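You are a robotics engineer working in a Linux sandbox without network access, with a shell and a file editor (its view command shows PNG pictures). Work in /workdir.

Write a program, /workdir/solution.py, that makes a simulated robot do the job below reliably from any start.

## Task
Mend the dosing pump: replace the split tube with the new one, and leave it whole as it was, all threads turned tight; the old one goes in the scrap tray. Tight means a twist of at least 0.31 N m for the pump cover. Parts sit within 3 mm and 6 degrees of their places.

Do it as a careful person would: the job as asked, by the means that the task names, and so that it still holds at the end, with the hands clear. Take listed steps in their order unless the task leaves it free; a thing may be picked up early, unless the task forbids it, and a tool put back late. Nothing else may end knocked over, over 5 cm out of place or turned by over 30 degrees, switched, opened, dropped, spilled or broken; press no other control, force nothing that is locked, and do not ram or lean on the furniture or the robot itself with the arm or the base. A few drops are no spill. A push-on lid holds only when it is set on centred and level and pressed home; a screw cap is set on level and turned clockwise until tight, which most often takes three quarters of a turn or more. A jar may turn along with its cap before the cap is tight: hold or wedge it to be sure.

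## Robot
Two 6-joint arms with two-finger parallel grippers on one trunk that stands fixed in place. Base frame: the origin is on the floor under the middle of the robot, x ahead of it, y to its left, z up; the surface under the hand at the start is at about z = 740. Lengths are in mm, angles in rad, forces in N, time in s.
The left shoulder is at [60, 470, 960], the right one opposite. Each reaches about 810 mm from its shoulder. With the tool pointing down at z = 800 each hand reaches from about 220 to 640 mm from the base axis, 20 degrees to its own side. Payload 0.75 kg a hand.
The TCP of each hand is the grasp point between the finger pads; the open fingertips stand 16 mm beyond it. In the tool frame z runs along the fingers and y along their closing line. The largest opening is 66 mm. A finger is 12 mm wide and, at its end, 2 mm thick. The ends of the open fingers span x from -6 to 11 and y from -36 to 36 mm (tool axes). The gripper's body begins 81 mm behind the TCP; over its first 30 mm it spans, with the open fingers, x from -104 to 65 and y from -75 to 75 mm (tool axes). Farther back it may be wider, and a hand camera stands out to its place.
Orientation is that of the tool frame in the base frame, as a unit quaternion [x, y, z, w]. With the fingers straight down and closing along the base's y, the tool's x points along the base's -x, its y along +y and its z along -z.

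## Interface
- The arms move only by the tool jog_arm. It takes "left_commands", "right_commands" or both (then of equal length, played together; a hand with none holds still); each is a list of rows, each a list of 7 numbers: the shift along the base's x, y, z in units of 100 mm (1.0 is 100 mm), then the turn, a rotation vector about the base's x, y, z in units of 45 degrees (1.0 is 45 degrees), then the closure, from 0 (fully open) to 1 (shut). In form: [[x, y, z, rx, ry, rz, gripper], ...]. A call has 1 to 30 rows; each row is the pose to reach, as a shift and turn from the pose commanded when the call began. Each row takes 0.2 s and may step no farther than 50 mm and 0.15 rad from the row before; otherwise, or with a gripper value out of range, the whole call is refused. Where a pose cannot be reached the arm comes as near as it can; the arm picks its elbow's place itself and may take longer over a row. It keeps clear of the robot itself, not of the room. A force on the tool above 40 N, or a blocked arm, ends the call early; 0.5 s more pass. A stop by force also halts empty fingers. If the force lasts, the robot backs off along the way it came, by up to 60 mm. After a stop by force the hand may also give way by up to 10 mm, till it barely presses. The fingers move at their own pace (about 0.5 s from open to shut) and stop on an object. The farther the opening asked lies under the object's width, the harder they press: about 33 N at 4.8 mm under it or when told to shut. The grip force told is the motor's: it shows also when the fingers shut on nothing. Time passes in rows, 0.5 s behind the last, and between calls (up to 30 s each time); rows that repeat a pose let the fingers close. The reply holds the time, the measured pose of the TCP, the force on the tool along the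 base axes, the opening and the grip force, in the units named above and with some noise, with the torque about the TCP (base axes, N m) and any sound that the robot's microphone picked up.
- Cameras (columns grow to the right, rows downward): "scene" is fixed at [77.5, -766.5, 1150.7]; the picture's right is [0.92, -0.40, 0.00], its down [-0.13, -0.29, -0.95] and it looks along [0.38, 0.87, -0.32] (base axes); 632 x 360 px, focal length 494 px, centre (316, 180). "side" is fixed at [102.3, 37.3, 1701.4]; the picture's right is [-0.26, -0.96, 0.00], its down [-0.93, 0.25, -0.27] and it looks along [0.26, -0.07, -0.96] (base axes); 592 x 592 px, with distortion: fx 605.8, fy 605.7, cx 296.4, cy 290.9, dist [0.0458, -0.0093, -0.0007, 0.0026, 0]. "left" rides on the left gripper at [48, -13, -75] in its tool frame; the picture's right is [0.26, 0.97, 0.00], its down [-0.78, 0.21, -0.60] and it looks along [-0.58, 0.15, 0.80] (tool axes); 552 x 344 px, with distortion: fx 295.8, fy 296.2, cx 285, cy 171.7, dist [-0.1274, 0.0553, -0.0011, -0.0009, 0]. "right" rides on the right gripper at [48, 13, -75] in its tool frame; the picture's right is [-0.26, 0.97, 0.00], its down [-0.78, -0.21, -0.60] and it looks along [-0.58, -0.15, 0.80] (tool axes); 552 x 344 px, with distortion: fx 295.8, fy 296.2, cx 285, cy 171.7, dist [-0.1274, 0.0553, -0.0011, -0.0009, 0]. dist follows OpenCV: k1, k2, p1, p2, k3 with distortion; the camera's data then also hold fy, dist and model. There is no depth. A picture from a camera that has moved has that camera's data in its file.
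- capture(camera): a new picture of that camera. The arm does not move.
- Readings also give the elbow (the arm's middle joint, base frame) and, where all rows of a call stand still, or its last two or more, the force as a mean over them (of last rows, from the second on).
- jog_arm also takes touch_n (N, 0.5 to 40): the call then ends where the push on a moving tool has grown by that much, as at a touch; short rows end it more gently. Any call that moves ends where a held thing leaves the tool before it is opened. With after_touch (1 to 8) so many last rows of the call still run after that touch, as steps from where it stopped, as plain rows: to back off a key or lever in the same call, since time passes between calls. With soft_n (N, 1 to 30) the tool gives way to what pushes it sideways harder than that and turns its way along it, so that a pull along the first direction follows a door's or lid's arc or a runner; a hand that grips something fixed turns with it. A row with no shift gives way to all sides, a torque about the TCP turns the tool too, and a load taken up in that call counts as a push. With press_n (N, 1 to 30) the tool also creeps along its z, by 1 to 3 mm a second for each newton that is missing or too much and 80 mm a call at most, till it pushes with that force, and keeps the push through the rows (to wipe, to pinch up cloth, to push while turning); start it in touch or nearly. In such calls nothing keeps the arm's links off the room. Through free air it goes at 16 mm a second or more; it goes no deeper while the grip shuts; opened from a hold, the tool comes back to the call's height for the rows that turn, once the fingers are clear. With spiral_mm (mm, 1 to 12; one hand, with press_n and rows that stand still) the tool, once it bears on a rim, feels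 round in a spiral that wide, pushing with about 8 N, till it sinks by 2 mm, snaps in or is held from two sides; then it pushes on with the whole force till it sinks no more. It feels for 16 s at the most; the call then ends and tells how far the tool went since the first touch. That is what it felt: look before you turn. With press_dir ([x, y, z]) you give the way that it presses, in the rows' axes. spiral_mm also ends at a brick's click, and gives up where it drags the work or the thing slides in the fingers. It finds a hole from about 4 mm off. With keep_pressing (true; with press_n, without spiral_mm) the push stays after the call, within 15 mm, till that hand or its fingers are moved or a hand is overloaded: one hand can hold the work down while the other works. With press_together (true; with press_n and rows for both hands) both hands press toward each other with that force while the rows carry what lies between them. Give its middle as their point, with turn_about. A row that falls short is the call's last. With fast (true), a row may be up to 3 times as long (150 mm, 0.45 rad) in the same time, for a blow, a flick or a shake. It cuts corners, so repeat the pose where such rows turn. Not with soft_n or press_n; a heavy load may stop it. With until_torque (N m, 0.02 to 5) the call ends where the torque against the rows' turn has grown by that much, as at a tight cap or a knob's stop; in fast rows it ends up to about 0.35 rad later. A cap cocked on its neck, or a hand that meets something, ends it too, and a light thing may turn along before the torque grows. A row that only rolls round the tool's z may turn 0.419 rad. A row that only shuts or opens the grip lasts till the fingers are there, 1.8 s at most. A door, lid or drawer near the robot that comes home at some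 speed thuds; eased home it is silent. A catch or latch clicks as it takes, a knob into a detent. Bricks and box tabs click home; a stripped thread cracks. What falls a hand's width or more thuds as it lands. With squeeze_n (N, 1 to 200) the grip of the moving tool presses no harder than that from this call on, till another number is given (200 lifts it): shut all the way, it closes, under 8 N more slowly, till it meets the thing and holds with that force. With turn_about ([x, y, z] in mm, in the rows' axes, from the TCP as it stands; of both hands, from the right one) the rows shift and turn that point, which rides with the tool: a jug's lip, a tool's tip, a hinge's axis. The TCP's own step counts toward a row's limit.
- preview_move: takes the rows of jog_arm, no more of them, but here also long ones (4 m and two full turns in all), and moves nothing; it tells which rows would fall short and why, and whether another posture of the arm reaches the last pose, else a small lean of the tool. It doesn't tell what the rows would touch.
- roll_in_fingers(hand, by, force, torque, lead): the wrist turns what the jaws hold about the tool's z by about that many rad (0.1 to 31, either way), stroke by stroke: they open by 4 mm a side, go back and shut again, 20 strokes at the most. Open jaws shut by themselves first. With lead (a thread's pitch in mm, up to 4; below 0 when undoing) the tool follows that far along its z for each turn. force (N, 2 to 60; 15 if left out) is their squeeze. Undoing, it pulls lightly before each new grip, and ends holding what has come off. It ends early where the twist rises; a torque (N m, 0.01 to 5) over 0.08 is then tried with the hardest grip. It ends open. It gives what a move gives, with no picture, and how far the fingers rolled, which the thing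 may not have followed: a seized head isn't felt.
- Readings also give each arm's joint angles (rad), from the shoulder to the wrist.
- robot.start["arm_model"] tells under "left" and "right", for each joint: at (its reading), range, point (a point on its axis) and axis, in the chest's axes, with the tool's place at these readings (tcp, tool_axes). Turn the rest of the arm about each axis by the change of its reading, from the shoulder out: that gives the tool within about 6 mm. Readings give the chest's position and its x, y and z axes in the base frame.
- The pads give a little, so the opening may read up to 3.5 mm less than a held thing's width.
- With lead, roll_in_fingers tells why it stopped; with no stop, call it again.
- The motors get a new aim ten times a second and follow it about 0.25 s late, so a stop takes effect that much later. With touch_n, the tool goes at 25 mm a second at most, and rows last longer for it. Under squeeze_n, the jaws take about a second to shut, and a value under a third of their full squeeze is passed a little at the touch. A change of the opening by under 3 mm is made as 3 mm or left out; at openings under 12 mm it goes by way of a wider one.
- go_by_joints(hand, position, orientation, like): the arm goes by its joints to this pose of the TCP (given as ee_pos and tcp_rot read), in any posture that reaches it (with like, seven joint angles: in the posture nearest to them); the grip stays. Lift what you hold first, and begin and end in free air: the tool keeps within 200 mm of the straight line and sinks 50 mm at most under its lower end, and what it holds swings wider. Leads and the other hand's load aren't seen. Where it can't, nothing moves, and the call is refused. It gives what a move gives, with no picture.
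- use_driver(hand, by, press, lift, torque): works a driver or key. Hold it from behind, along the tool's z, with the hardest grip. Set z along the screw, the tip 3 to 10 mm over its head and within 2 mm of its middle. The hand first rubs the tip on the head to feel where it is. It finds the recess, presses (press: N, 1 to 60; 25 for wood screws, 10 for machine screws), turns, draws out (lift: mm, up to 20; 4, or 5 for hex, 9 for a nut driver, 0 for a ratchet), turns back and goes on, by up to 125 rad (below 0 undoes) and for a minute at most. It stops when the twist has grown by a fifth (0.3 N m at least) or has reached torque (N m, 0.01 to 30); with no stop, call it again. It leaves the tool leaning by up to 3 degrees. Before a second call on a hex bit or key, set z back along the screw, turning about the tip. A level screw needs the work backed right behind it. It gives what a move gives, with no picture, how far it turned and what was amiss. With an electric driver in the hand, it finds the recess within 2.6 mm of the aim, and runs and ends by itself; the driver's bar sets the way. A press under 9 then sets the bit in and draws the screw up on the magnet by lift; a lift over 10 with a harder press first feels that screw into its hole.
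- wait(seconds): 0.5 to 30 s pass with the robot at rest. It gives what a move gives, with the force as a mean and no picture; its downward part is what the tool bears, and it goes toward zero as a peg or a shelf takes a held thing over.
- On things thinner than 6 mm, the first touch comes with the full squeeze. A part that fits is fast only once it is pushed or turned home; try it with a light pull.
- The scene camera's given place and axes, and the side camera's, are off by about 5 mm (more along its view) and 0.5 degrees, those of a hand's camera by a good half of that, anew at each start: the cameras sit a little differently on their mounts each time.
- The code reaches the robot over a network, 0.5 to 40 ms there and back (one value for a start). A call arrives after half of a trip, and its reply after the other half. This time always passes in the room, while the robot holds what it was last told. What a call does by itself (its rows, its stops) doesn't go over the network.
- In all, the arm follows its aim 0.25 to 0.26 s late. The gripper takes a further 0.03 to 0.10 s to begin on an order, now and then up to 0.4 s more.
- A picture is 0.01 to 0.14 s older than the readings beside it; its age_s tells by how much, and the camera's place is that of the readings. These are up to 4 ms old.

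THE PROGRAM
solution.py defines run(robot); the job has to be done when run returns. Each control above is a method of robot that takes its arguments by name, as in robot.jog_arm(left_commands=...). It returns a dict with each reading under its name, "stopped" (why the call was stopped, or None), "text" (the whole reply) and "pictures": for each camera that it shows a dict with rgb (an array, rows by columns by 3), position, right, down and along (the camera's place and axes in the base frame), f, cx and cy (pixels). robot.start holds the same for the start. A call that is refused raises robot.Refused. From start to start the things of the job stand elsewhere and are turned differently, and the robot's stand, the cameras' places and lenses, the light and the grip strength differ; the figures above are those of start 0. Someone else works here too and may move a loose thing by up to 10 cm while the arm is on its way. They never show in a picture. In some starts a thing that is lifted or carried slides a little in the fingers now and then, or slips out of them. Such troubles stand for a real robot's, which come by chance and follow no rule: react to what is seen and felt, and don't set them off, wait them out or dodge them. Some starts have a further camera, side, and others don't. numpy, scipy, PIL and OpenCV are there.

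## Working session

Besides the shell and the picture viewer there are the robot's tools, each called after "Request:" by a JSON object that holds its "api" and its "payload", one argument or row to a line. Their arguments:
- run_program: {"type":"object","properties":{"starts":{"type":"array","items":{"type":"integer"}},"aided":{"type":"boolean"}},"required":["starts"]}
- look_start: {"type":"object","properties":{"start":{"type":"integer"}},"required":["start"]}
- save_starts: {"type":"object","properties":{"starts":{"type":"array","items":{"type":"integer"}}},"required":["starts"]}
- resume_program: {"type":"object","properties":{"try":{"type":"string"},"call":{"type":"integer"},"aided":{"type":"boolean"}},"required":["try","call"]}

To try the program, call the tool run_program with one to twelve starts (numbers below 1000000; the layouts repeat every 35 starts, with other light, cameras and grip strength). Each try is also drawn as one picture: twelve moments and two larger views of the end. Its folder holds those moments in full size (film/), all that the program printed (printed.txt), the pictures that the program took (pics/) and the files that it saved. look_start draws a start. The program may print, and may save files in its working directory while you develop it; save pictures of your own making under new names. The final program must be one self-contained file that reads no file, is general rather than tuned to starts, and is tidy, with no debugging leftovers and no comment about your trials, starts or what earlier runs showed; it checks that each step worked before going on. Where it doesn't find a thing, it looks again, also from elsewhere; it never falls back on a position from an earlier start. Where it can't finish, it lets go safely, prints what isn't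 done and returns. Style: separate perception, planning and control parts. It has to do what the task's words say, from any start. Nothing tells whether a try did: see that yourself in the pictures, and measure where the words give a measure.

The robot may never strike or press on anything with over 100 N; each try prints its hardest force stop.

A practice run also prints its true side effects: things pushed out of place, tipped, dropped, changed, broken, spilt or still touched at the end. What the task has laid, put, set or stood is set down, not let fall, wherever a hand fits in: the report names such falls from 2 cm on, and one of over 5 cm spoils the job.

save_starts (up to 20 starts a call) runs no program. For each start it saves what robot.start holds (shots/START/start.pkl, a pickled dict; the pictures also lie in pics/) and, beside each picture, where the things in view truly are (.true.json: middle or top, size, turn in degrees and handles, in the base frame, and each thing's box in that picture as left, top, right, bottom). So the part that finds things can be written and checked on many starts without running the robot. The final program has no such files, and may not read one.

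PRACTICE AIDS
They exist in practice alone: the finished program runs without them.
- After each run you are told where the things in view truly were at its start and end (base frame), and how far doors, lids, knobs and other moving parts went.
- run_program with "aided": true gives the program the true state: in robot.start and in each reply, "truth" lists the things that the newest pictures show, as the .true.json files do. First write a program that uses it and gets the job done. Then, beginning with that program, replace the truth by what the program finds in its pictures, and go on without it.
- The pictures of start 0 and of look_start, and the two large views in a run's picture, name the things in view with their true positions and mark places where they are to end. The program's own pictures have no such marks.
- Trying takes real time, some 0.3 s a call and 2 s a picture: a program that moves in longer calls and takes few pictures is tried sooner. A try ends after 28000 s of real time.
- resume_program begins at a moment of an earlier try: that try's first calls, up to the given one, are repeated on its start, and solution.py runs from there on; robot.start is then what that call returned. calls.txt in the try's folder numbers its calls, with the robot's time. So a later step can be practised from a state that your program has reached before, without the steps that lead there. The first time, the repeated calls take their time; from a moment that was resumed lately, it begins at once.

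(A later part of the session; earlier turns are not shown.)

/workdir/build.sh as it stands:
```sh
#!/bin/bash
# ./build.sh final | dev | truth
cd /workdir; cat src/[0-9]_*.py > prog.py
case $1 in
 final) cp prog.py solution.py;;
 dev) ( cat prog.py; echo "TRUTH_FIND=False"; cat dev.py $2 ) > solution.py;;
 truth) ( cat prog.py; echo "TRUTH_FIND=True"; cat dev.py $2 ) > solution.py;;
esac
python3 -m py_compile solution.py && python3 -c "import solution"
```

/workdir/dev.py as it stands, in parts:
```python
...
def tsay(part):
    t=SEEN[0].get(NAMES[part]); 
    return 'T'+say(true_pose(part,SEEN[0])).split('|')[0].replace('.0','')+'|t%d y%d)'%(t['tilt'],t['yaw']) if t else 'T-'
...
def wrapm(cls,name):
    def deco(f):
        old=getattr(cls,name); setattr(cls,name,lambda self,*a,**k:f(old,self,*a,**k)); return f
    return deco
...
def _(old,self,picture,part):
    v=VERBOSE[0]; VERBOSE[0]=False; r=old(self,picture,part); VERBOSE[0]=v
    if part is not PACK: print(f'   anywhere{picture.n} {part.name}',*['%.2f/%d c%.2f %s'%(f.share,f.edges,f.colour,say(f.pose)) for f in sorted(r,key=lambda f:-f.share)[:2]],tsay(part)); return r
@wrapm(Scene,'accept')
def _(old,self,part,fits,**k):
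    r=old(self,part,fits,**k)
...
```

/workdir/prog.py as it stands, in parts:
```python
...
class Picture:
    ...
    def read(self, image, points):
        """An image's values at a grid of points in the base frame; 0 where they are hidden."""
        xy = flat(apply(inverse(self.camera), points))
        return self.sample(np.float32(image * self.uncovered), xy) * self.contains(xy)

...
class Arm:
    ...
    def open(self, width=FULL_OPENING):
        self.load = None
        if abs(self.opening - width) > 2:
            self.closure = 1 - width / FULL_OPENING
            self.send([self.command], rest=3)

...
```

```bash
cd /workdir && python3 - <<'E'
s=open('dev.py').read()
s=s.replace(",tsay(part)); return r\n@wrapm(Scene,'accept')",",tsay(part))\n    return r\n@wrapm(Scene,'accept')")
open('dev.py','w').write(s)
E
./build.sh dev; cat dev.py; cat src/0_geometry.py src/1_models.py
```

```text
# ======================= dev only =======================
import pickle, time, traceback
np.set_printoptions(suppress=True,precision=2,linewidth=200)
import builtins
OUT=[]
def print(*a):
    OUT.append(' '.join(str(x) for x in a))
    if OUT[-1].startswith(('Setback','Not done','END','Traceback')): builtins.print(OUT[-1][-600:])
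TRUTH={}; LOG=[]; MOVES=[]; FITS=[]; N=[0]; SEEN=[{}]; JOB=[None]; T0=time.time()
NAMES={PACK:'detergent pack',PUMP:'dosing pump',SCRAP_TRAY:'scrap tray',OLD_TUBE:'split tube',NEW_TUBE:'new tube',ROTOR:'pump rotor',COVER:'pump cover'}
def true_pose(part,T):
    t=T.get(NAMES[part])
    if not t: return None
    dz,dy={PACK:(83,0),PUMP:(18,15),SCRAP_TRAY:(-15,0),OLD_TUBE:(-15,27.1),NEW_TUBE:(-15,27.1),ROTOR:(-18,0),COVER:(-42.5,0)}[part]
    return upright(np.add(t['centre'],(0,0,dz)),np.radians(t['yaw']))@pose((0,dy,0))
def say(m):
    l,y=lean_and_yaw(m); return '(%.1f %.1f %.1f|%.1f %.1f %.1f)'%(*m[:3,3],*np.degrees([l[0],l[1],y]))
def saytool(m): return say(m@pose(rotation=TOOL_DOWN))
def tsay(part):
    t=SEEN[0].get(NAMES[part]); 
    return 'T'+say(true_pose(part,SEEN[0])).split('|')[0].replace('.0','')+'|t%d y%d)'%(t['tilt'],t['yaw']) if t else 'T-'
def trel(part):
    a,b=true_pose(PUMP,TRUTH),true_pose(part,TRUTH)
    if a is None or b is None: return ''
    r=inverse(a)@b; return 'T(%.0f %.0f %.0f|t%d y%.0f)'%(*r[:3,3],TRUTH[NAMES[part]]['tilt'],np.degrees(yaw_of(r)))
def wrapm(cls,name):
    def deco(f):
        old=getattr(cls,name); setattr(cls,name,lambda self,*a,**k:f(old,self,*a,**k)); return f
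    return deco
@wrapm(Link,'call')
def _(old,self,name,**k):
    r=old(self,name,**k); N[0]+=1
    if name=='capture':
        SEEN[0]={t['name']:t for t in r.get('truth',[]) if 'centre' in t}; TRUTH.update(SEEN[0])
    extra=[l for l in r['text'].split('\n') if l and not l.startswith(('left_','right_','chest','time_s','left joints','right joints','stopped','picture','truth','stops so far'))]
    if r.get('stopped'): print(f'[{N[0]}] STOP',r['stopped'][:60] if 'as much as was asked' in r['stopped'] and N[0]>70 else r['stopped'][:400])
    if extra and name!='capture': print(f'[{N[0]}] TEXT',extra)
    return r
@wrapm(Arm,'look')
def _(old,self):
    p=old(self); p.n=N[0]; j=JOB[0]
    LOG.append(dict(n=N[0],side=self.side,camera=p.camera,mount=self.mount,opening=self.opening,truth=SEEN[0],poses={k.name:v for k,v in j.scene.poses.items()},mounted=[k.name for k in j.scene.mounted],load=self.load and self.load.name,joints=self.joints,errors=self.reading_errors,data={k:v for k,v in self.link.readings['pictures'][self.side].items() if k!='rgb'}))
    return p
@wrapm(Arm,'send')
def _(old,self,commands,rest=1,**k):
    a=(self.side,self.commanded_joints(),self.joints,self.slack.copy())
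    try: return old(self,commands,rest,**k)
    finally: MOVES.append(a+(self.commanded_joints(),self.joints,self.link.readings['stopped'],len(commands),self.load and self.load.name,N[0],self.reading('ft_force'),self.reading('moment'),self.kinematics.sag(self.joints)-self.kinematics.sag(a[2])))
def show(arm,tag):
    print(f'[{N[0]}] {tag} {arm.side[0]}',saytool(arm.pose),'s%d'%arm.kinematics.span(arm.pose),'F',*np.round(arm.reading('ft_force')).astype(int),'M',*arm.reading('moment'),'tw%.2f'%arm.twist,'w',arm.opening)
@wrapm(Arm,'settle')
def _(old,self,goal,tol,tries=5):
    n=N[0]; old(self,goal,tol,tries); g=self.kinematics.within_reach(goal)
    print('   settle',N[0]-n,'tol',tol,(g[:3,3]-self.pose[:3,3]).round(1),np.degrees(length(rotvec(g@inverse(self.pose)))).round(1))
for _n in ('close_on','roll','lower','press'):
    @wrapm(Arm,_n)
    def _(old,self,*a,_n=_n,**k):
        r=old(self,*a,**k); show(self,_n); return r
@wrapm(Arm,'level')
def _(old,self,seen,h):
    r=old(self,seen,h); print('   level',self.side,(self.reading_errors*1000).round()); return r
@wrapm(Scene,'fit')
def _(old,self,picture,part,guess,search,frame=None):
    f=old(self,picture,part,guess,search,frame); FITS.append((picture.n,part.name,guess,search and tuple(search),frame,tuple(f)))
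    if search is HUNG: print('      hung %.2f/%d c%.2f'%(f.share,f.edges,f.colour),say(inverse(self.poses[PUMP])@f.pose))
    return f
VERBOSE=[True]
@wrapm(Job,'offset_in_pump')
def _(old,self,part):
    VERBOSE[0]=False; n=len(FITS)
    try: r=old(self,part)
    finally: VERBOSE[0]=True
    print(f'[{N[0]}] rel {part.name}',say(r),trel(part),*['%.2f'%f[5][2] for f in FITS[n:]],'F',*np.round(self.arm.reading('ft_force')).astype(int)); return r
@wrapm(Scene,'hangs_on_rotor')
def _(old,self,*a):
    r=old(self,*a); print('   hangs',r,'rotor',say(self.in_pump(ROTOR)),trel(ROTOR),'tube',trel(OLD_TUBE)); return r
@wrapm(Scene,'fits_anywhere')
def _(old,self,picture,part):
    v=VERBOSE[0]; VERBOSE[0]=False; r=old(self,picture,part); VERBOSE[0]=v
    if part is not PACK: print(f'   anywhere{picture.n} {part.name}',*['%.2f/%d c%.2f %s'%(f.share,f.edges,f.colour,say(f.pose)) for f in sorted(r,key=lambda f:-f.share)[:2]],tsay(part))
    return r
@wrapm(Scene,'accept')
def _(old,self,part,fits,**k):
    r=old(self,part,fits,**k)
    if (VERBOSE[0] or not r) and (r or part is not PACK): print(f'   fit{N[0]} {part.name}',*['%.2f/%d c%.2f'%(f.share,f.edges,f.colour) for f in fits[:3]],say(self.poses[part]) if r else 'NOT SEEN',tsay(part))
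    return r
_spot=plan_spot
def plan_spot(arm,scene,room,*a):
    r=_spot(arm,scene,room,*a); print('   spot',r,r is not None and 'room %.0f'%room[np.unravel_index(length(TABLE_GRID-r).argmin(),room.shape)]); return r
_plan=plan_hold
def plan_hold(arms,scene,part,target,former):
    c=_plan(arms,scene,part,target,former); arm,hold,h=c; print('   plan',part.name,arm.side,saytool(hold),'half' if h else '',[int(arm.kinematics.span(p@hold)) for p in (scene.poses[part]@lifted(0,h),target) if p is not None]); return c
def run(robot):
    try:
        JOB[0]=Job(robot); print('mounts',[a.mount[:3,3] for a in JOB[0].arms]); JOB[0].run()
    except Exception: print(traceback.format_exc())
    finally:
        pickle.dump(dict(log=LOG,moves=MOVES,fits=FITS),open('log.pkl','wb')); print('END',N[0],'calls',JOB[0].arms[0].link.readings['time_s'],'s; cpu',round(time.process_time()),*[p.name+trel(p) for p in (NEW_TUBE,ROTOR)])
        open('dev.txt','w').write('\n'.join(OUT)+'\n')
"""Mend the dosing pump: replace its split tube with the new one.

The cover is unscrewed and set aside with the rotor, the split tube goes into
the scrap tray, and new tube, rotor and cover go back into the pump.

The parts are found in the hand cameras' pictures by their colours and outlines.
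The arms are soft, so every close move is corrected by a new picture.

Lengths are in mm and angles in rad; a pose is a 4 x 4 matrix in the base frame.
"""
from collections import namedtuple
from itertools import product

import cv2
import numpy as np
from scipy.ndimage import binary_propagation, maximum_filter
from scipy.spatial import ConvexHull
from scipy.spatial.transform import Rotation


class Setback(Exception):
    """A step did not work out."""


# =============================================================================
# Geometry
# =============================================================================

TOOL_DOWN = np.diag([-1.0, 1.0, -1.0])


def pose(position=(0, 0, 0), rotation=None):
    m = np.eye(4)
    m[:3, 3] = position
    if rotation is not None:
        m[:3, :3] = rotation
    return m


def turn(vector):
    return Rotation.from_rotvec(vector).as_matrix()


def rotvec(m):
    return Rotation.from_matrix(m[:3, :3]).as_rotvec()


def upright(position, yaw=0.0):
    return pose(position, turn((0, 0, yaw)))


def lifted(height, yaw=0.0):
    return upright((0, 0, height), yaw)


def moved(m, shift):
    return pose(m[:3, 3] + shift, m[:3, :3])


def pivoted(m, vector, centre):
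    """The pose m turned by a rotation vector about a point."""
    rotation = turn(vector)
    return pose(centre - rotation @ centre, rotation) @ m


def inverse(m):
    return pose(-m[:3, :3].T @ m[:3, 3], m[:3, :3].T)


def rigid(m):
    """The pose without the rounding errors that build up in long products."""
    return pose(m[:3, 3], turn(rotvec(m)))


def apply(m, points):
    return np.asarray(points) @ m[:3, :3].T + m[:3, 3]


def length(v):
    return np.linalg.norm(v, axis=-1)


def unit(v):
    return np.asarray(v, float) / length(v)[..., None]


def wrap(angle):
    return (angle + np.pi) % (2 * np.pi) - np.pi


def lean_and_yaw(m):
    """Splits a rotation into a turn about the vertical and a lean that follows it."""
    axis = np.cross((0, 0, 1), m[:3, 2])
    lean = axis / max(length(axis), 1e-9) * np.arctan2(length(axis), m[2, 2])
    level = turn(-lean) @ m[:3, :3]
    return lean, np.arctan2(level[1, 0], level[0, 0])


def tilt_of(m):
    return length(lean_and_yaw(m)[0])


def yaw_of(m):
    return lean_and_yaw(m)[1]


def facing(m, like):
    """The pose m or its half turn, whichever points more like another pose."""
    return m if m[:3, 0] @ like[:3, 0] > 0 else m @ lifted(0, np.pi)


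def aim(position, yaw=0.0, lean=(0, 0, 0)):
    """A pose of the tool with the fingers pointing down."""
    return pose(position, turn(lean) @ turn((0, 0, yaw)) @ TOOL_DOWN)


def box(x, y, z, rounding=0.0):
    signs = np.array(list(product((-1, 1), repeat=3)))
    bevel = unit(list(product((0, 1), repeat=3))[1:]) - 1
    corners = np.array(list(product(x, y, z)), float)
    return np.unique((corners[:, None] + rounding * signs[:, None] * bevel).reshape(-1, 3), axis=0)


def prism(radius, z, sides, centre=(0, 0)):
    angles = (np.arange(sides) + 0.5) * 2 * np.pi / sides
    return np.array([(centre[0] + radius * np.cos(a), centre[1] + radius * np.sin(a), h)
                     for h in z for a in angles])


def hose(path, radius):
    """The straight pieces of a round hose along a level path."""
    steps = unit(np.diff(path, axis=0))
    side = unit(np.cross(np.vstack([steps[:1], steps[:-1] + steps[1:], steps[-1:]]), (0, 0, 1)))
    angles = np.linspace(0, 2 * np.pi, 12, endpoint=False)[:, None]
    rings = [point + radius * (np.cos(angles) * s + np.sin(angles) * (0, 0, 1))
             for point, s in zip(path, side)]
    return [np.vstack(pair) for pair in zip(rings, rings[1:])]


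def curved_wall(radii, z, degrees, pieces):
    angles = np.radians(np.linspace(*degrees, pieces + 1))
    return [np.array([(r * np.cos(a), r * np.sin(a), h) for a in pair for r in radii for h in z])
            for pair in zip(angles, angles[1:])]


class Shape:
    """A body made of convex solids, each given as (material, corner points).

    A glossy face mirrors its surroundings when the cosine of the view on it is below gloss; it then counts as unseen.
    """

    def __init__(self, solids, gloss=0.0):
        self.gloss = gloss
        self.materials = np.array([material for material, _ in solids])
        self.points = np.vstack([points for _, points in solids])
        self.centres = np.array([points.mean(0) for _, points in solids])
        self.radii = [length(points - points.mean(0)).max() for _, points in solids]
        self.faces, edges = [], []
        for index, (_, points) in enumerate(solids):
            hull = ConvexHull(points)
            self.faces.append(np.unique(hull.equations.round(5), axis=0))
            normal = hull.equations[:, :3]
            for face, corner in product(range(len(normal)), range(3)):
                other = hull.neighbors[face, corner]
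                if other > face and normal[face] @ normal[other] < 0.99999:
                    ends = points[np.delete(hull.simplices[face], corner)]
                    edges.append((ends, normal[[face, other]], index))
        self.edge_ends, self.edge_normals, self.edge_solid = map(np.array, zip(*edges))

    def cast(self, origin, rays):
        """How far along each ray the body is met, and in which material."""
        depth, material = np.full(len(rays), np.inf), np.zeros(len(rays), int)
        squares = (rays * rays).sum(1)
        for faces, centre, radius, stuff in zip(self.faces, self.centres - origin, self.radii, self.materials):
            near = np.flatnonzero((rays @ centre) ** 2 >= (centre @ centre - radius ** 2) * squares)
            if len(near):
                slope = rays[near] @ faces[:, :3].T
                reach = -(faces[:, :3] @ origin + faces[:, 3]) / np.where(np.abs(slope) < 1e-12, 1e-12, slope)
                entry = np.arange(len(near)), np.where(slope < 0, reach, -np.inf).argmax(1)
                enter = reach[entry].clip(0)
                hit = (enter < np.where(slope >= 0, reach, np.inf).min(1)) & (enter < depth[near])
                hit &= slope[entry] ** 2 >= self.gloss ** 2 * squares[near]
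                depth[near[hit]], material[near[hit]] = enter[hit], stuff
        return depth, material

    def clearance(self, points):
        """About how near the nearest of the points comes to the body."""
        return min((points @ faces[:, :3].T + faces[:, 3]).max(1).min() for faces in self.faces)


# =============================================================================
# The parts and the hand
# =============================================================================
# The pump's frame lies on top of its body, in the middle of the ring; the tube's
# block points along -y. A part that sits in its place has this same frame.

TABLE_Z, TRAY_Z, PUMP_Z = 740.0, 745.0, 807.0
PITCH, THREAD_TURN = 4.0, 2 * np.pi
THREAD_START = 4.0      # height of the cover when it lies loose on its thread
FULL_OPENING = 66.0

WHITE, GREY, BLACK, FINGER, BROWN, CREAM, YELLOW, BLUE, STEEL, RED = range(10)
COLOURS = np.array([(0.92, 0.92, 0.92), (0.56, 0.575, 0.61), (0.21, 0.215, 0.225), (0.11, 0.11, 0.11),
                    (0.5, 0.37, 0.26), (0.91, 0.885, 0.77), (0.82, 0.7, 0.27), (0.18, 0.33, 0.63),
                    (0.65, 0.68, 0.7), (0.83, 0.23, 0.2)])


class Part:
    """A thing of the job.

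    foot: height of its underside in its own frame.
    twofold: whether it looks the same after a half turn.
    radius: how much room it takes on the table.
    blur: how far its edges may seem to lie off its outline (px).
    handle, grips: where the fingers take it, and the hand's yaws there (degrees; at 0 they close along y).
    width, opening: its thickness there, and how far the fingers open for it.
    """

    def __init__(self, name, solids, foot=0.0, twofold=False, radius=0.0, gloss=0.0, blur=0.6,
                 handle=(0, 0, 0), grips=(0, 180), width=0.0, opening=FULL_OPENING):
        self.name, self.shape, self.foot, self.twofold = name, Shape(solids, gloss), foot, twofold
        self.radius, self.blur = radius, blur
        self.handle, self.grips, self.width, self.opening = np.array(handle, float), np.radians(grips), width, opening
        self.middle = (self.shape.points.min(0) + self.shape.points.max(0)) / 2

    def clamped(self, held):
        """Its pose in the tool's frame once the pads have centred it and lie flat on it."""
        face = max((held[:3, :3] @ turn((0, 0, yaw))[:, 1] for yaw in self.grips), key=lambda normal: normal[1])
        handle = apply(held, self.handle)
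        return moved(pivoted(held, np.cross(face, (0, 1, 0)), handle), (0, -handle[1], 0))


def pump_solids():
    ring = curved_wall((37, 43.1), (0, 25.7), (-40.5, 220.5), 20)
    divider = box((-9.7, 9.7), (-42, -36.4), (0, 25.7))
    guides = [box(x, (-82, -60.5), (0, 8)) for x in ((31.5, 35.8), (-35.8, -31.5))]
    return ([(GREY, box((-65, 65), (-87.5, 57.5), (-60, 0), 4.3)),
             (STEEL, box((-3.4, 3.4), (-3.4, 3.4), (18.5, 19)))]
            + [(BLACK, solid) for solid in ring + [divider] + guides])


def tube_solids(material):
    loop = [(29.7 * np.cos(a), 29.7 * np.sin(a)) for a in np.radians(np.linspace(-38.1, 218.1, 19))]
    path = np.array([(x, y, 5.4) for x, y in [(21, -64.5), (21, -26)] + loop + [(-21, -26), (-21, -64.5)]])
    block = box((-30, 30), (-79, -64.5), (0, 32.2), 2)
    return [(material, solid) for solid in [block] + hose(path, 5)]


def rotor_solids():
    pins = [(STEEL, prism(2.5, (18, 18.3), 12, (x, 0))) for x in (-18, 18)]
    return [(YELLOW, prism(31.8, (14.5, 18), 40)), (YELLOW, prism(10.7, (18, 36), 10))] + pins


def scrap_tray_solids():
    sides = [box(x, (-105, 105), (0, 30)) for x in ((-57.5, -54.5), (54.5, 57.5))]
    ends = [box((-57.5, 57.5), y, (0, 30)) for y in ((-105, -102), (102, 105))]
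    return [(RED, solid) for solid in [box((-57.5, 57.5), (-105, 105), (0, 4))] + sides + ends]


PUMP = Part("pump", pump_solids(), foot=TRAY_Z - PUMP_Z)
SCRAP_TRAY = Part("scrap tray", scrap_tray_solids(), twofold=True)
# The detergent pack stands tall beside the work and is known by its red top.
PACK = Part("pack", [(RED, box((-46, 46), (-59.5, 59.5), (-1, 0))), (WHITE, box((-54, 54), (-67, 67), (-165, -8)))],
            foot=-160, twofold=True, radius=110)
OLD_TUBE = Part("split tube", tube_solids(BROWN), handle=(0, -71.75, 26), width=14, opening=34)
NEW_TUBE = Part("new tube", tube_solids(CREAM), handle=(0, -71.75, 26), width=14, opening=34)
# The rotor's knob has ten flats; the fingers take two of them.
ROTOR = Part("rotor", rotor_solids(), twofold=True, radius=32,
             handle=(0, 0, 37), grips=(-18, 18, 162, 198), width=20, opening=38)
# The cover is clear, so only its blue wing is modelled.
COVER = Part("cover", [(BLUE, box((-30, 30), (-5.6, 5.6), (43.5, 66), 2.4))], foot=19, twofold=True, radius=48,
             gloss=0.14, blur=2.5, handle=(0, 0, 63), width=11, opening=40)

# One finger in the tool's frame, measured from its pad.
BLADE = np.array([(-0.85, 0.06, 16.1), (9.1, 0.06, 16.1), (-0.85, 1.92, 16.1), (9.1, 1.92, 16.1),
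                  (-21.05, 5.63, -40), (20.25, 13.6, -40), (-21.05, 25, -40), (20.25, 26.45, -40)])
KNUCKLE = np.array([(x, y, z) for y in (9, 25) for x, z in
                    ((14, -30), (21, -37), (28, -45), (30, -52), (27, -60), (20, -72), (-10, -72), (-10, -36))]
                   + [(-25, 6, -42), (-25, 8, -72), (8, 5.5, -40)])
BLADES = {side: Shape([(FINGER, BLADE * (1, side, 1))]) for side in (1, -1)}
KNUCKLES = {side: Shape([(FINGER, KNUCKLE * (1, side, 1))]) for side in (1, -1)}
GRIPPER_BODY = np.array(list(product(np.linspace(-104, 65, 12), np.linspace(-75, 75, 11), (-81, -111))))


def placed_fingers(shapes, tool, opening):
    return [(shape, tool @ pose((0, side * opening / 2, 0))) for side, shape in shapes.items()]


def hand_points(opening):
    """Points on the fingers and on the gripper's body, in the tool's frame."""
    finger = np.vstack([np.linspace(BLADE[:4], BLADE[4:], 6).reshape(-1, 3), KNUCKLE]) + (0, opening / 2, 0)
    return np.vstack([finger, finger * (1, -1, 1), GRIPPER_BODY])
```

```bash
cd /workdir && cat src/2_perception.py
```

```text
# =============================================================================
# Perception
# =============================================================================

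def tints(shades):
    return shades[..., 1:] / (shades[..., :1] + 0.15)


# A shade is: brightness, yellow against blue, red against green.
OPPONENT = np.array([(1 / 3, 1 / 3, 1 / 3), (0.5, 0.5, -1), (1, -1, 0)])
SHADES = COLOURS @ OPPONENT.T
TINTS = tints(SHADES)

# How an outline is fitted: how far edges are sought in each round (px), and
# how far the pose is expected to be off (x, y, z and the turns about them).
Search = namedtuple("Search", "reaches spread")
WIDE = Search((22, 15, 10, 7, 5, 3, 2.5), (30, 30, 30, 0.05, 0.05, 0.15))
ASKEW = Search(WIDE.reaches, (30, 30, 30, 0.2, 0.2, 0.15))
NEAR = Search((10, 7, 5, 3, 2.5), (3, 3, 3, 0.006, 0.006, 0.03))
STEADY = Search(NEAR.reaches, (3, 3, 0.5, 0.003, 0.003, 0.02))
CENTRED = Search(WIDE.reaches, (1, 1, 0.3, 0.003, 0.003, 0.2))
LEVEL = Search(WIDE.reaches, (30, 30, 10, 0.005, 0.005, 0.15))
HUNG = Search((14, 10, 7, 4, 3), (1, 1, 1, 0.03, 0.05, 0.1))
HELD = Search((26, 18, 12, 8, 5, 3, 2.5), (8, 0.7, 8, 0.01, 0.12, 0.02))
HELD_FAST = Search(HELD.reaches, (8, 0.7, 8, 0.005, 0.005, 0.02))

# The grid on which the table is searched.
CELL = 3.0
TABLE_GRID = np.stack(np.meshgrid(np.arange(150, 720, CELL), np.arange(-570, 570, CELL)), -1)
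YAWS = np.radians(np.arange(0, 360, 9))

Outline = namedtuple("Outline", "points normals inner outer")
Fit = namedtuple("Fit", "pose edges share colour")


class Picture:
    """A picture freed of its colour cast, with its camera and the fingers in it."""

    def __init__(self, data, camera=None, fingers=()):
        self.camera, self.fingers = camera, list(fingers)
        self.focal = np.array([data["f"], data.get("fy", data["f"])])
        self.centre = np.array([data["cx"], data["cy"]])
        self.distortion = np.array(data.get("dist", np.zeros(5)), float)
        rgb = np.asarray(data["rgb"], np.float32)
        self.size = np.array(rgb.shape[1::-1])
        smooth = cv2.GaussianBlur(rgb, (0, 0), 1.2)[::2, ::2].reshape(-1, 3)
        low, high = smooth.min(1), smooth.max(1)
        greys = smooth[(low > 45) & (high < 248) & (low > 0.68 * high)]
        cast = np.ones(3)
        if len(greys) > 100:
            greys = greys[greys.mean(1) >= np.median(greys.mean(1))]
            cast = np.median(greys / greys.mean(1, keepdims=True), axis=0)
        white = np.percentile(smooth.mean(1), 93) + 1
        self.shades = (np.minimum(rgb / cast, 255 / cast.max()) / white @ OPPONENT.T).astype(np.float32)
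        self.uncovered = np.ones(rgb.shape[:2], np.float32)
        for shape, m in self.fingers:
            self.cover(shape, m)

    def cover(self, shape, m):
        """Marks the pixels that a convex body hides."""
        corners = self.pixels(flat(apply(m, shape.points))).clip(-3000, 3000).astype(np.int32)
        cv2.fillConvexPoly(self.uncovered, cv2.convexHull(corners), 0)

    def pixels(self, xy):
        """Where points of the plane at depth 1 appear."""
        x, y = xy[..., 0], xy[..., 1]
        k1, k2, p1, p2, k3 = self.distortion
        r2 = np.minimum(x * x + y * y, 2.5)
        radial = 1 + r2 * (k1 + r2 * (k2 + r2 * k3))
        bent = np.stack([x * radial + 2 * p1 * x * y + p2 * (r2 + 2 * x * x),
                         y * radial + 2 * p2 * x * y + p1 * (r2 + 2 * y * y)], -1)
        return bent * self.focal + self.centre

    def contains(self, xy):
        pixels = self.pixels(xy)
        return ((pixels > 4) & (pixels < self.size - 5)).all(-1)

    def sample(self, image, xy):
        pixels = self.pixels(xy).astype(np.float32)
        return cv2.remap(image, pixels[..., 0], pixels[..., 1], cv2.INTER_LINEAR,
                         borderMode=cv2.BORDER_REPLICATE)

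    def read(self, image, points):
        """An image's values at a grid of points in the base frame; 0 where they are hidden."""
        xy = flat(apply(inverse(self.camera), points))
        return self.sample(np.float32(image * self.uncovered), xy) * self.contains(xy)

    def shows(self, part, m):
        """Whether most of a part would be in view."""
        low, high = part.shape.points.min(0), part.shape.points.max(0)
        lattice = np.array(list(product(*np.linspace(low, high, 5).T)))
        return self.read(1, apply(m, lattice)[None]).mean() > 0.7


def likeness(shades, material):
    """How much shades look like a material, from 0 to 1."""
    light = (shades[..., 0] - SHADES[material, 0]) / (0.1 + 0.2 * SHADES[material, 0])
    tint = length(tints(shades) - TINTS[material]) / (0.035 + 0.25 * length(TINTS[material]))
    return np.exp(-0.5 * (light ** 2 + tint ** 2))


def flat(points):
    """Points in the camera's frame, projected on the plane at depth 1."""
    return points[..., :2] / np.maximum(points[..., 2:], 1e-3)


def render(bodies, xy):
    """Depth and material seen along rays; bodies are (shape, pose in the camera's frame)."""
    rays = np.c_[xy, np.ones(len(xy))]
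    depth, material = np.full(len(rays), np.inf), np.full(len(rays), WHITE)
    for shape, m in bodies:
        back = inverse(m)
        reach, stuff = shape.cast(back[:3, 3], rays @ back[:3, :3].T)
        nearer = reach < depth
        depth[nearer], material[nearer] = reach[nearer], stuff[nearer]
    return depth, material


def silhouette(picture, shape, m):
    """Points every few pixels round each solid of a shape, with outward normals and materials."""
    sight = unit(inverse(m)[:3, 3] - shape.edge_ends.mean(1))
    front = np.einsum("efk,ek->ef", shape.edge_normals, sight) > shape.gloss
    ends = apply(m, shape.edge_ends)
    rim = (front[:, 0] != front[:, 1]) & (ends[..., 2] > 8).all(1)
    a, b, solid = ends[rim, 0], ends[rim, 1], shape.edge_solid[rim]
    along = flat(b) - flat(a)
    size = length(along) * picture.focal[0] + 1e-9
    marks = np.arange(1.5, size.sum(), 3.0)
    edge = np.searchsorted(np.cumsum(size), marks)
    t = 1 - (np.cumsum(size)[edge] - marks) / size[edge]
    a, b, solid = a[edge], b[edge], solid[edge]
    t = t * a[:, 2] / (t * a[:, 2] + (1 - t) * b[:, 2])
    points = a + t[:, None] * (b - a)
    normals = unit(along[edge, ::-1] * (1, -1))
    normals *= np.sign(((flat(points) - flat(apply(m, shape.centres[solid]))) * normals).sum(1))[:, None]
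    shown = picture.contains(flat(points))
    return points[shown], normals[shown], shape.materials[solid[shown]]


def visible_outline(picture, bodies, others):
    """The part of the bodies' outline that is in view and has another material beside it."""
    points, normals, inner = map(np.concatenate, zip(*(silhouette(picture, *body) for body in bodies)))
    beside = np.vstack([flat(points) + normals * step / picture.focal[0] for step in (-3, -0.3, 1, 3)])
    depth, material = (values.reshape(4, -1) for values in render(bodies + others, beside))
    keep = (material[1] == inner) & (depth[1] > points[:, 2] - 6)
    keep &= (material[2] != inner) & (depth[2] > points[:, 2] - 4) & (material[3] == material[2])
    keep &= (inner == FINGER) | ((material[0] != FINGER) & (material[2] != FINGER))
    return Outline(points[keep], normals[keep], inner[keep], material[2, keep])


def find_edges(picture, outline, reach):
    """How far outside each point of an outline the picture has a fitting edge (px), and how clearly."""
    steps = np.arange(-reach - 1.5, reach + 1.6, 0.5)
    across = flat(outline.points)[:, None] + steps[:, None] * outline.normals[:, None] / picture.focal[0]
    along = outline.normals[:, None, ::-1] * (1, -1) / picture.focal[0]
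    profile = sum(picture.sample(picture.shades, across + k * along) for k in (-1, 0, 1)) / 3
    change = (profile[:, :-4] + profile[:, 1:-3] - profile[:, 3:-1] - profile[:, 4:]) / 2
    level = (profile[:, :-4, 0] + profile[:, 4:, 0]) / 2 + 0.15
    tint = TINTS[outline.inner] - TINTS[outline.outer]
    contrast = length(tint)[:, None]
    colour = np.einsum("ijk,ik->ij", change[..., 1:], tint / np.maximum(contrast, 0.18) ** 2)
    light = change[..., 0] * np.sign(SHADES[outline.inner, :1] - SHADES[outline.outer, :1])
    strength = (colour + np.maximum(light, -0.6 * light) * np.where(contrast > 0.1, 0.5, 1)) / level
    own = TINTS[outline.inner][:, None]
    alike = np.exp(-0.5 * (length(tints(profile) - own) / (0.15 + 0.4 * length(own))) ** 2)
    beyond = np.pad(alike[:, 7:], ((0, 0), (0, 3)), mode="edge")
    strength *= alike[:, :-4] * (1 - 0.8 * beyond * (np.minimum(length(own), 1.5 * contrast) > 0.5))
    steps = steps[3:-3]
    before, here, after = strength[:, :-2], strength[:, 1:-1], strength[:, 2:]
    peaks = np.where((here >= before) & (here > after), here, 0)
    best = np.arange(len(peaks)), (peaks * np.exp(-0.5 * (steps / (0.9 * reach)) ** 2)).argmax(1)
    bend = np.minimum(before[best] - 2 * here[best] + after[best], -1e-6)
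    offsets = steps[best[1]] + 0.25 * np.clip((before[best] - after[best]) / bend, -2, 2)
    return offsets, np.clip((peaks[best] - 0.04) / 0.2, 0, 1)


def fit_outline(picture, group, guess, others, search, frame=None, blur=0.6):
    """Moves a group of (shape, offset) from a guessed pose till its outline lies on the picture's edges.

    All poses are in the camera's frame; the search's spread counts along and about the given frame.
    blur is how far a true edge may lie off the outline (px).
    """
    frame = guess if frame is None else frame
    prior = np.diag(1 / np.square(search.spread))
    shift, m = np.zeros(6), guess
    for reach in search.reaches:
        outline = visible_outline(picture, [(shape, m @ offset) for shape, offset in group], others)
        if len(outline.points) < 15:
            return Fit(m, 0, 0.0, 0.0)
        offsets, clarity = find_edges(picture, outline, reach)
        slope = np.c_[outline.normals, -(outline.normals * flat(outline.points)).sum(1)]
        slope *= picture.focal[0] / outline.points[:, 2:]
        lever = np.cross(outline.points - apply(frame, shift[:3]), slope)
        jacobian = np.c_[slope @ frame[:3, :3], lever @ frame[:3, :3]]
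        step = np.zeros(6)
        for scale in np.geomspace(reach, max(blur, reach / 5), 8):
            weights = clarity / (1 + ((offsets - jacobian @ step) / scale) ** 2) ** 2 * (1.25 / reach) ** 2
            step = np.linalg.solve(jacobian.T * weights @ jacobian + prior,
                                   jacobian.T * weights @ offsets - prior @ shift)
        shift += step
        m = frame @ pose(shift[:3], turn(shift[3:])) @ inverse(frame) @ guess
    matched = (np.abs(offsets - jacobian @ step) < blur + 0.6) & (clarity > 0.2)
    inside = flat(outline.points) + (jacobian @ step - 2.5)[:, None] * outline.normals / picture.focal[0]
    colour = likeness(picture.sample(picture.shades, inside[None])[0], outline.inner)
    return Fit(m, len(matched), matched.mean(), colour.mean())


def table_grid(height):
    return np.dstack([TABLE_GRID, np.full(TABLE_GRID.shape[:2], height)])


def top_view(group):
    """A group's surface from above, as layers of (material, height, mask that sets it against its surround)."""
    steps = np.arange(-40, 41) * CELL
    above = pose((0, 0, 1e4), np.diag([1.0, -1.0, -1.0]))
    rays = np.stack(np.meshgrid(steps, -steps), -1).reshape(-1, 2) / 1e4
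    depth, material = (values.reshape(81, 81) for values in render([(s, above @ m) for s, m in group], rays))
    layers = []
    for stuff, storey in product(set(material.flat) - {WHITE}, range(6)):
        cells = (material == stuff) & (np.round((1e4 - depth) / 14) == storey)
        beside = (cv2.dilate(np.uint8(cells), np.ones((7, 7))) > 0) & (material != stuff)
        if cells.sum() > 25:
            layers.append((stuff, 1e4 - np.median(depth[cells]), cells / cells.sum() - beside / max(beside.sum(), 1)))
    return layers


def match_colours(picture, group, height):
    """The few upright poses at a height where the picture has most nearly the colours of a group."""
    shades = cv2.GaussianBlur(picture.shades, (0, 0), 1.0)
    scores = np.zeros(YAWS.shape + TABLE_GRID.shape[:2], np.float32)
    for material, above, mask in top_view(group):
        plan = picture.read(likeness(shades, material), table_grid(height + above))
        for score, yaw in zip(scores, YAWS):
            turned = cv2.warpAffine(mask, cv2.getRotationMatrix2D((40, 40), -np.degrees(yaw), 1), mask.shape)
            score += cv2.filter2D(plan, -1, turned, borderType=cv2.BORDER_CONSTANT)
    peaks = np.argwhere((scores == maximum_filter(scores, (5, 15, 15), mode="wrap")) & (scores > 0.6 * scores.max()))
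    peaks = sorted(peaks, key=lambda peak: -scores[tuple(peak)])[:6]
    return [upright((*TABLE_GRID[row, column], height), YAWS[yaw]) for yaw, row, column in peaks]


def bare_table(picture):
    """The cells of the table's grid in which the picture shows neither edges nor colour."""
    shades = cv2.GaussianBlur(picture.shades, (0, 0), 1.2)
    slope = np.hypot(*np.gradient(np.log(shades[..., 0] + 0.15)))
    coloured = length(tints(shades)) > 0.15
    busy = binary_propagation(coloured | (slope > 0.07), mask=coloured | (slope > 0.028))
    return picture.read(cv2.erode(np.uint8(~busy), np.ones((3, 3))), table_grid(TABLE_Z + 3)) > 0.9


def calibrate_mount(data, nominal, opening):
    """The hand camera's pose in the tool's frame, from how it sees the fingers."""
    picture, tool = Picture(data), inverse(nominal)
    blades = placed_fingers(BLADES, np.eye(4), opening)
    for reaches in ((30, 24, 18, 12), (8, 5, 3, 3)):
        search = Search(reaches, (4, 4, 4, 0.006, 0.006, 0.006))
        fit = fit_outline(picture, blades, tool, placed_fingers(KNUCKLES, tool, opening), search)
        tool = fit.pose
    return inverse(tool) if fit.share > 0.4 else nominal


def turned_to_pins(picture, rotor, others):
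    """The rotor's pose turned about its axis so that its two pins lie on the pale spots of the disc."""
    angles = np.radians(np.arange(-90, 270, 3))
    circle = apply(rotor, np.c_[18 * np.cos(angles), 18 * np.sin(angles), np.full(len(angles), 18.3)])
    shown = picture.contains(flat(circle))
    shown &= render([(ROTOR.shape, rotor)] + others, flat(circle))[0] > circle[:, 2] - 2
    shades = picture.sample(picture.shades, flat(circle)[None])[0]
    yellow = np.where(shown, tints(shades)[:, 0], 0)
    pale = np.where(shown, np.minimum(np.roll(yellow, 5), np.roll(yellow, -5)) - yellow, 0).clip(0)
    score = (pale + np.roll(pale, 1) + np.roll(pale, -1)).reshape(2, -1).sum(0)
    return rotor @ lifted(0, angles[score.argmax()]) if score.max() > 0.25 else rotor


class Scene:
    """Where the parts were last seen. The mounted ones sit in the pump and move with it."""

    def __init__(self):
        self.poses = {}
        self.mounted = [OLD_TUBE, ROTOR, COVER]

    def group(self, part):
        """The parts that move with a part, with their poses in its frame."""
        members = [part] + (self.mounted if part is PUMP else [])
        return {member: inverse(self.poses[part]) @ self.poses[member] if part in self.poses else np.eye(4)
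                for member in members}

    def put(self, part, m):
        self.poses.update({member: rigid(m @ offset) for member, offset in self.group(part).items()})

    def unmount(self, *parts):
        self.mounted = [part for part in self.mounted if part not in parts]

    def in_pump(self, part):
        return inverse(self.poses[PUMP]) @ self.poses[part]

    def is_on_pump(self, part):
        x, y, z = self.in_pump(part)[:3, 3]
        return np.hypot(x, y) < 10 and abs(z) < 25

    def is_inside_pump(self, part, m):
        middle = apply(inverse(self.poses.get(PUMP, np.eye(4))) @ m, [part.middle])
        return part is not PUMP and PUMP.shape.clearance(middle) < -10

    def is_scrapped(self, part):
        points = apply(inverse(self.poses[SCRAP_TRAY]) @ self.poses[part], part.shape.points)
        return (np.abs(points) < SCRAP_TRAY.shape.points.max(0) + (3, 3, 20)).all()

    def top(self, without):
        return max(apply(m, part.shape.points)[:, 2].max() for part, m in self.poses.items() if part is not without)

    def fit(self, picture, part, guess, search, frame=None):
        view, group = inverse(picture.camera), self.group(part)
        others = picture.fingers + [(other.shape, view @ m) for other, m in self.poses.items() if other not in group]
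        if part is PUMP and COVER in group:
            others.append((COVER.shape, view @ guess @ group.pop(COVER)))
        bodies = [(member.shape, offset) for member, offset in group.items()]
        frame = view @ (guess if frame is None else frame)
        fit = fit_outline(picture, bodies, view @ guess, others, search, frame, part.blur)
        if part is ROTOR:
            fit = fit_outline(picture, bodies, turned_to_pins(picture, fit.pose, others), others, NEAR)
        return fit._replace(pose=picture.camera @ fit.pose)

    def accept(self, part, fits, share=0.45):
        """Takes the first fit that shows the part, or a later one that is clearly better."""
        fits = [fit for fit in fits if fit.edges >= 30 and fit.share > share and fit.colour > 0.12]

        def merit(fit):
            shown = min(1, 2 * fit.edges / max(other.edges for other in fits))
            return shown * (fit.share + 0.3 * fit.colour) + 0.08 * (fit is fits[0]) - 0.15 * tilt_of(fit.pose)

        if fits:
            m = max(fits, key=merit).pose
            self.put(part, facing(m, self.poses.get(part, m)) if part.twofold else m)
        return bool(fits)

    def fits_near(self, picture, part, guess):
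        if part in (PUMP, SCRAP_TRAY, PACK):
            return [self.fit(picture, part, guess, WIDE)]
        level = pivoted(guess, -lean_and_yaw(guess)[0], apply(guess, part.middle))
        return [self.fit(picture, part, level, LEVEL), self.fit(picture, part, guess, ASKEW)]

    def fits_anywhere(self, picture, part):
        group = [(member.shape, offset) for member, offset in self.group(part).items()]
        heights = [TRAY_Z - part.foot]
        if part in self.poses and self.poses[part][2, 3] > heights[0] + 30:
            heights.append(PUMP_Z + 5)
        guesses = [guess for height in heights for guess in match_colours(picture, group, height)]
        fits = [fit for guess in guesses if picture.shows(part, guess) for fit in self.fits_near(picture, part, guess)]
        return [fit for fit in fits if fit.share > 0.52 and not self.is_inside_pump(part, fit.pose)]

    def find(self, picture, part):
        """Seeks a part where it was last seen, and in the whole picture unless it plainly is there."""
        fits = self.fits_near(picture, part, self.poses[part]) if part in self.poses else []
        if not any(fit.share > 0.72 and fit.edges > 50 and fit.colour > 0.25 for fit in fits):
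            fits += self.fits_anywhere(picture, part)
        return self.accept(part, fits)

    def find_cover_on_pump(self, picture, height):
        """Seeks the cover level on its thread at a height, and failing that in any other pose on the pump."""
        guess = self.poses[PUMP] @ lifted(height, yaw_of(self.in_pump(COVER)))
        return (self.accept(COVER, [self.fit(picture, COVER, guess, CENTRED)], share=0.85)
                or self.find(picture, COVER) and self.is_on_pump(COVER))

    def refine(self, picture, part):
        """Measures a part that was just seen from about the same place."""
        fits = [self.fit(picture, part, self.poses[part], STEADY if part is COVER else NEAR)]
        if fits[0].share < 0.6:
            fits += self.fits_near(picture, part, self.poses[part])
        return self.accept(part, fits)

    def refine_pump(self, picture):
        """Measures the pump under a held part, which hides much of it."""
        return self.accept(PUMP, [self.fit(picture, PUMP, self.poses[PUMP], STEADY)], share=0.33)

    def refine_held(self, picture, part, tool):
        """Measures a part in the fingers. The narrow wing shows only large tilts of the cover."""
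        searches = (HELD_FAST, HELD) if part is COVER else (HELD,)
        return self.accept(part, [self.fit(picture, part, self.poses[part], search, tool) for search in searches])

    def hangs_on_rotor(self, picture, tube):
        """Whether the tube is seen under the raised rotor rather than down in the pump."""
        up = self.fit(picture, tube, facing(self.poses[ROTOR], self.poses[PUMP]), HUNG)
        down = self.fit(picture, tube, self.poses[PUMP] @ lifted(2), HUNG)
        return up.share * up.colour > down.share * down.colour

    def room(self, picture):
        """How far each cell of the table's grid lies from all that is seen or known to be there."""
        bare = np.uint8(bare_table(picture))
        for part, m in self.poses.items():
            points = np.vstack([part.shape.points, prism(part.radius, (0,), 16)])
            cells = (apply(m, points)[:, :2] - TABLE_GRID[0, 0]) / CELL
            cv2.fillConvexPoly(bare, cv2.convexHull(np.int32(cells.round())), 0)
        return cv2.distanceTransform(np.pad(bare, 1), cv2.DIST_L2, 5)[1:-1, 1:-1] * CELL
```

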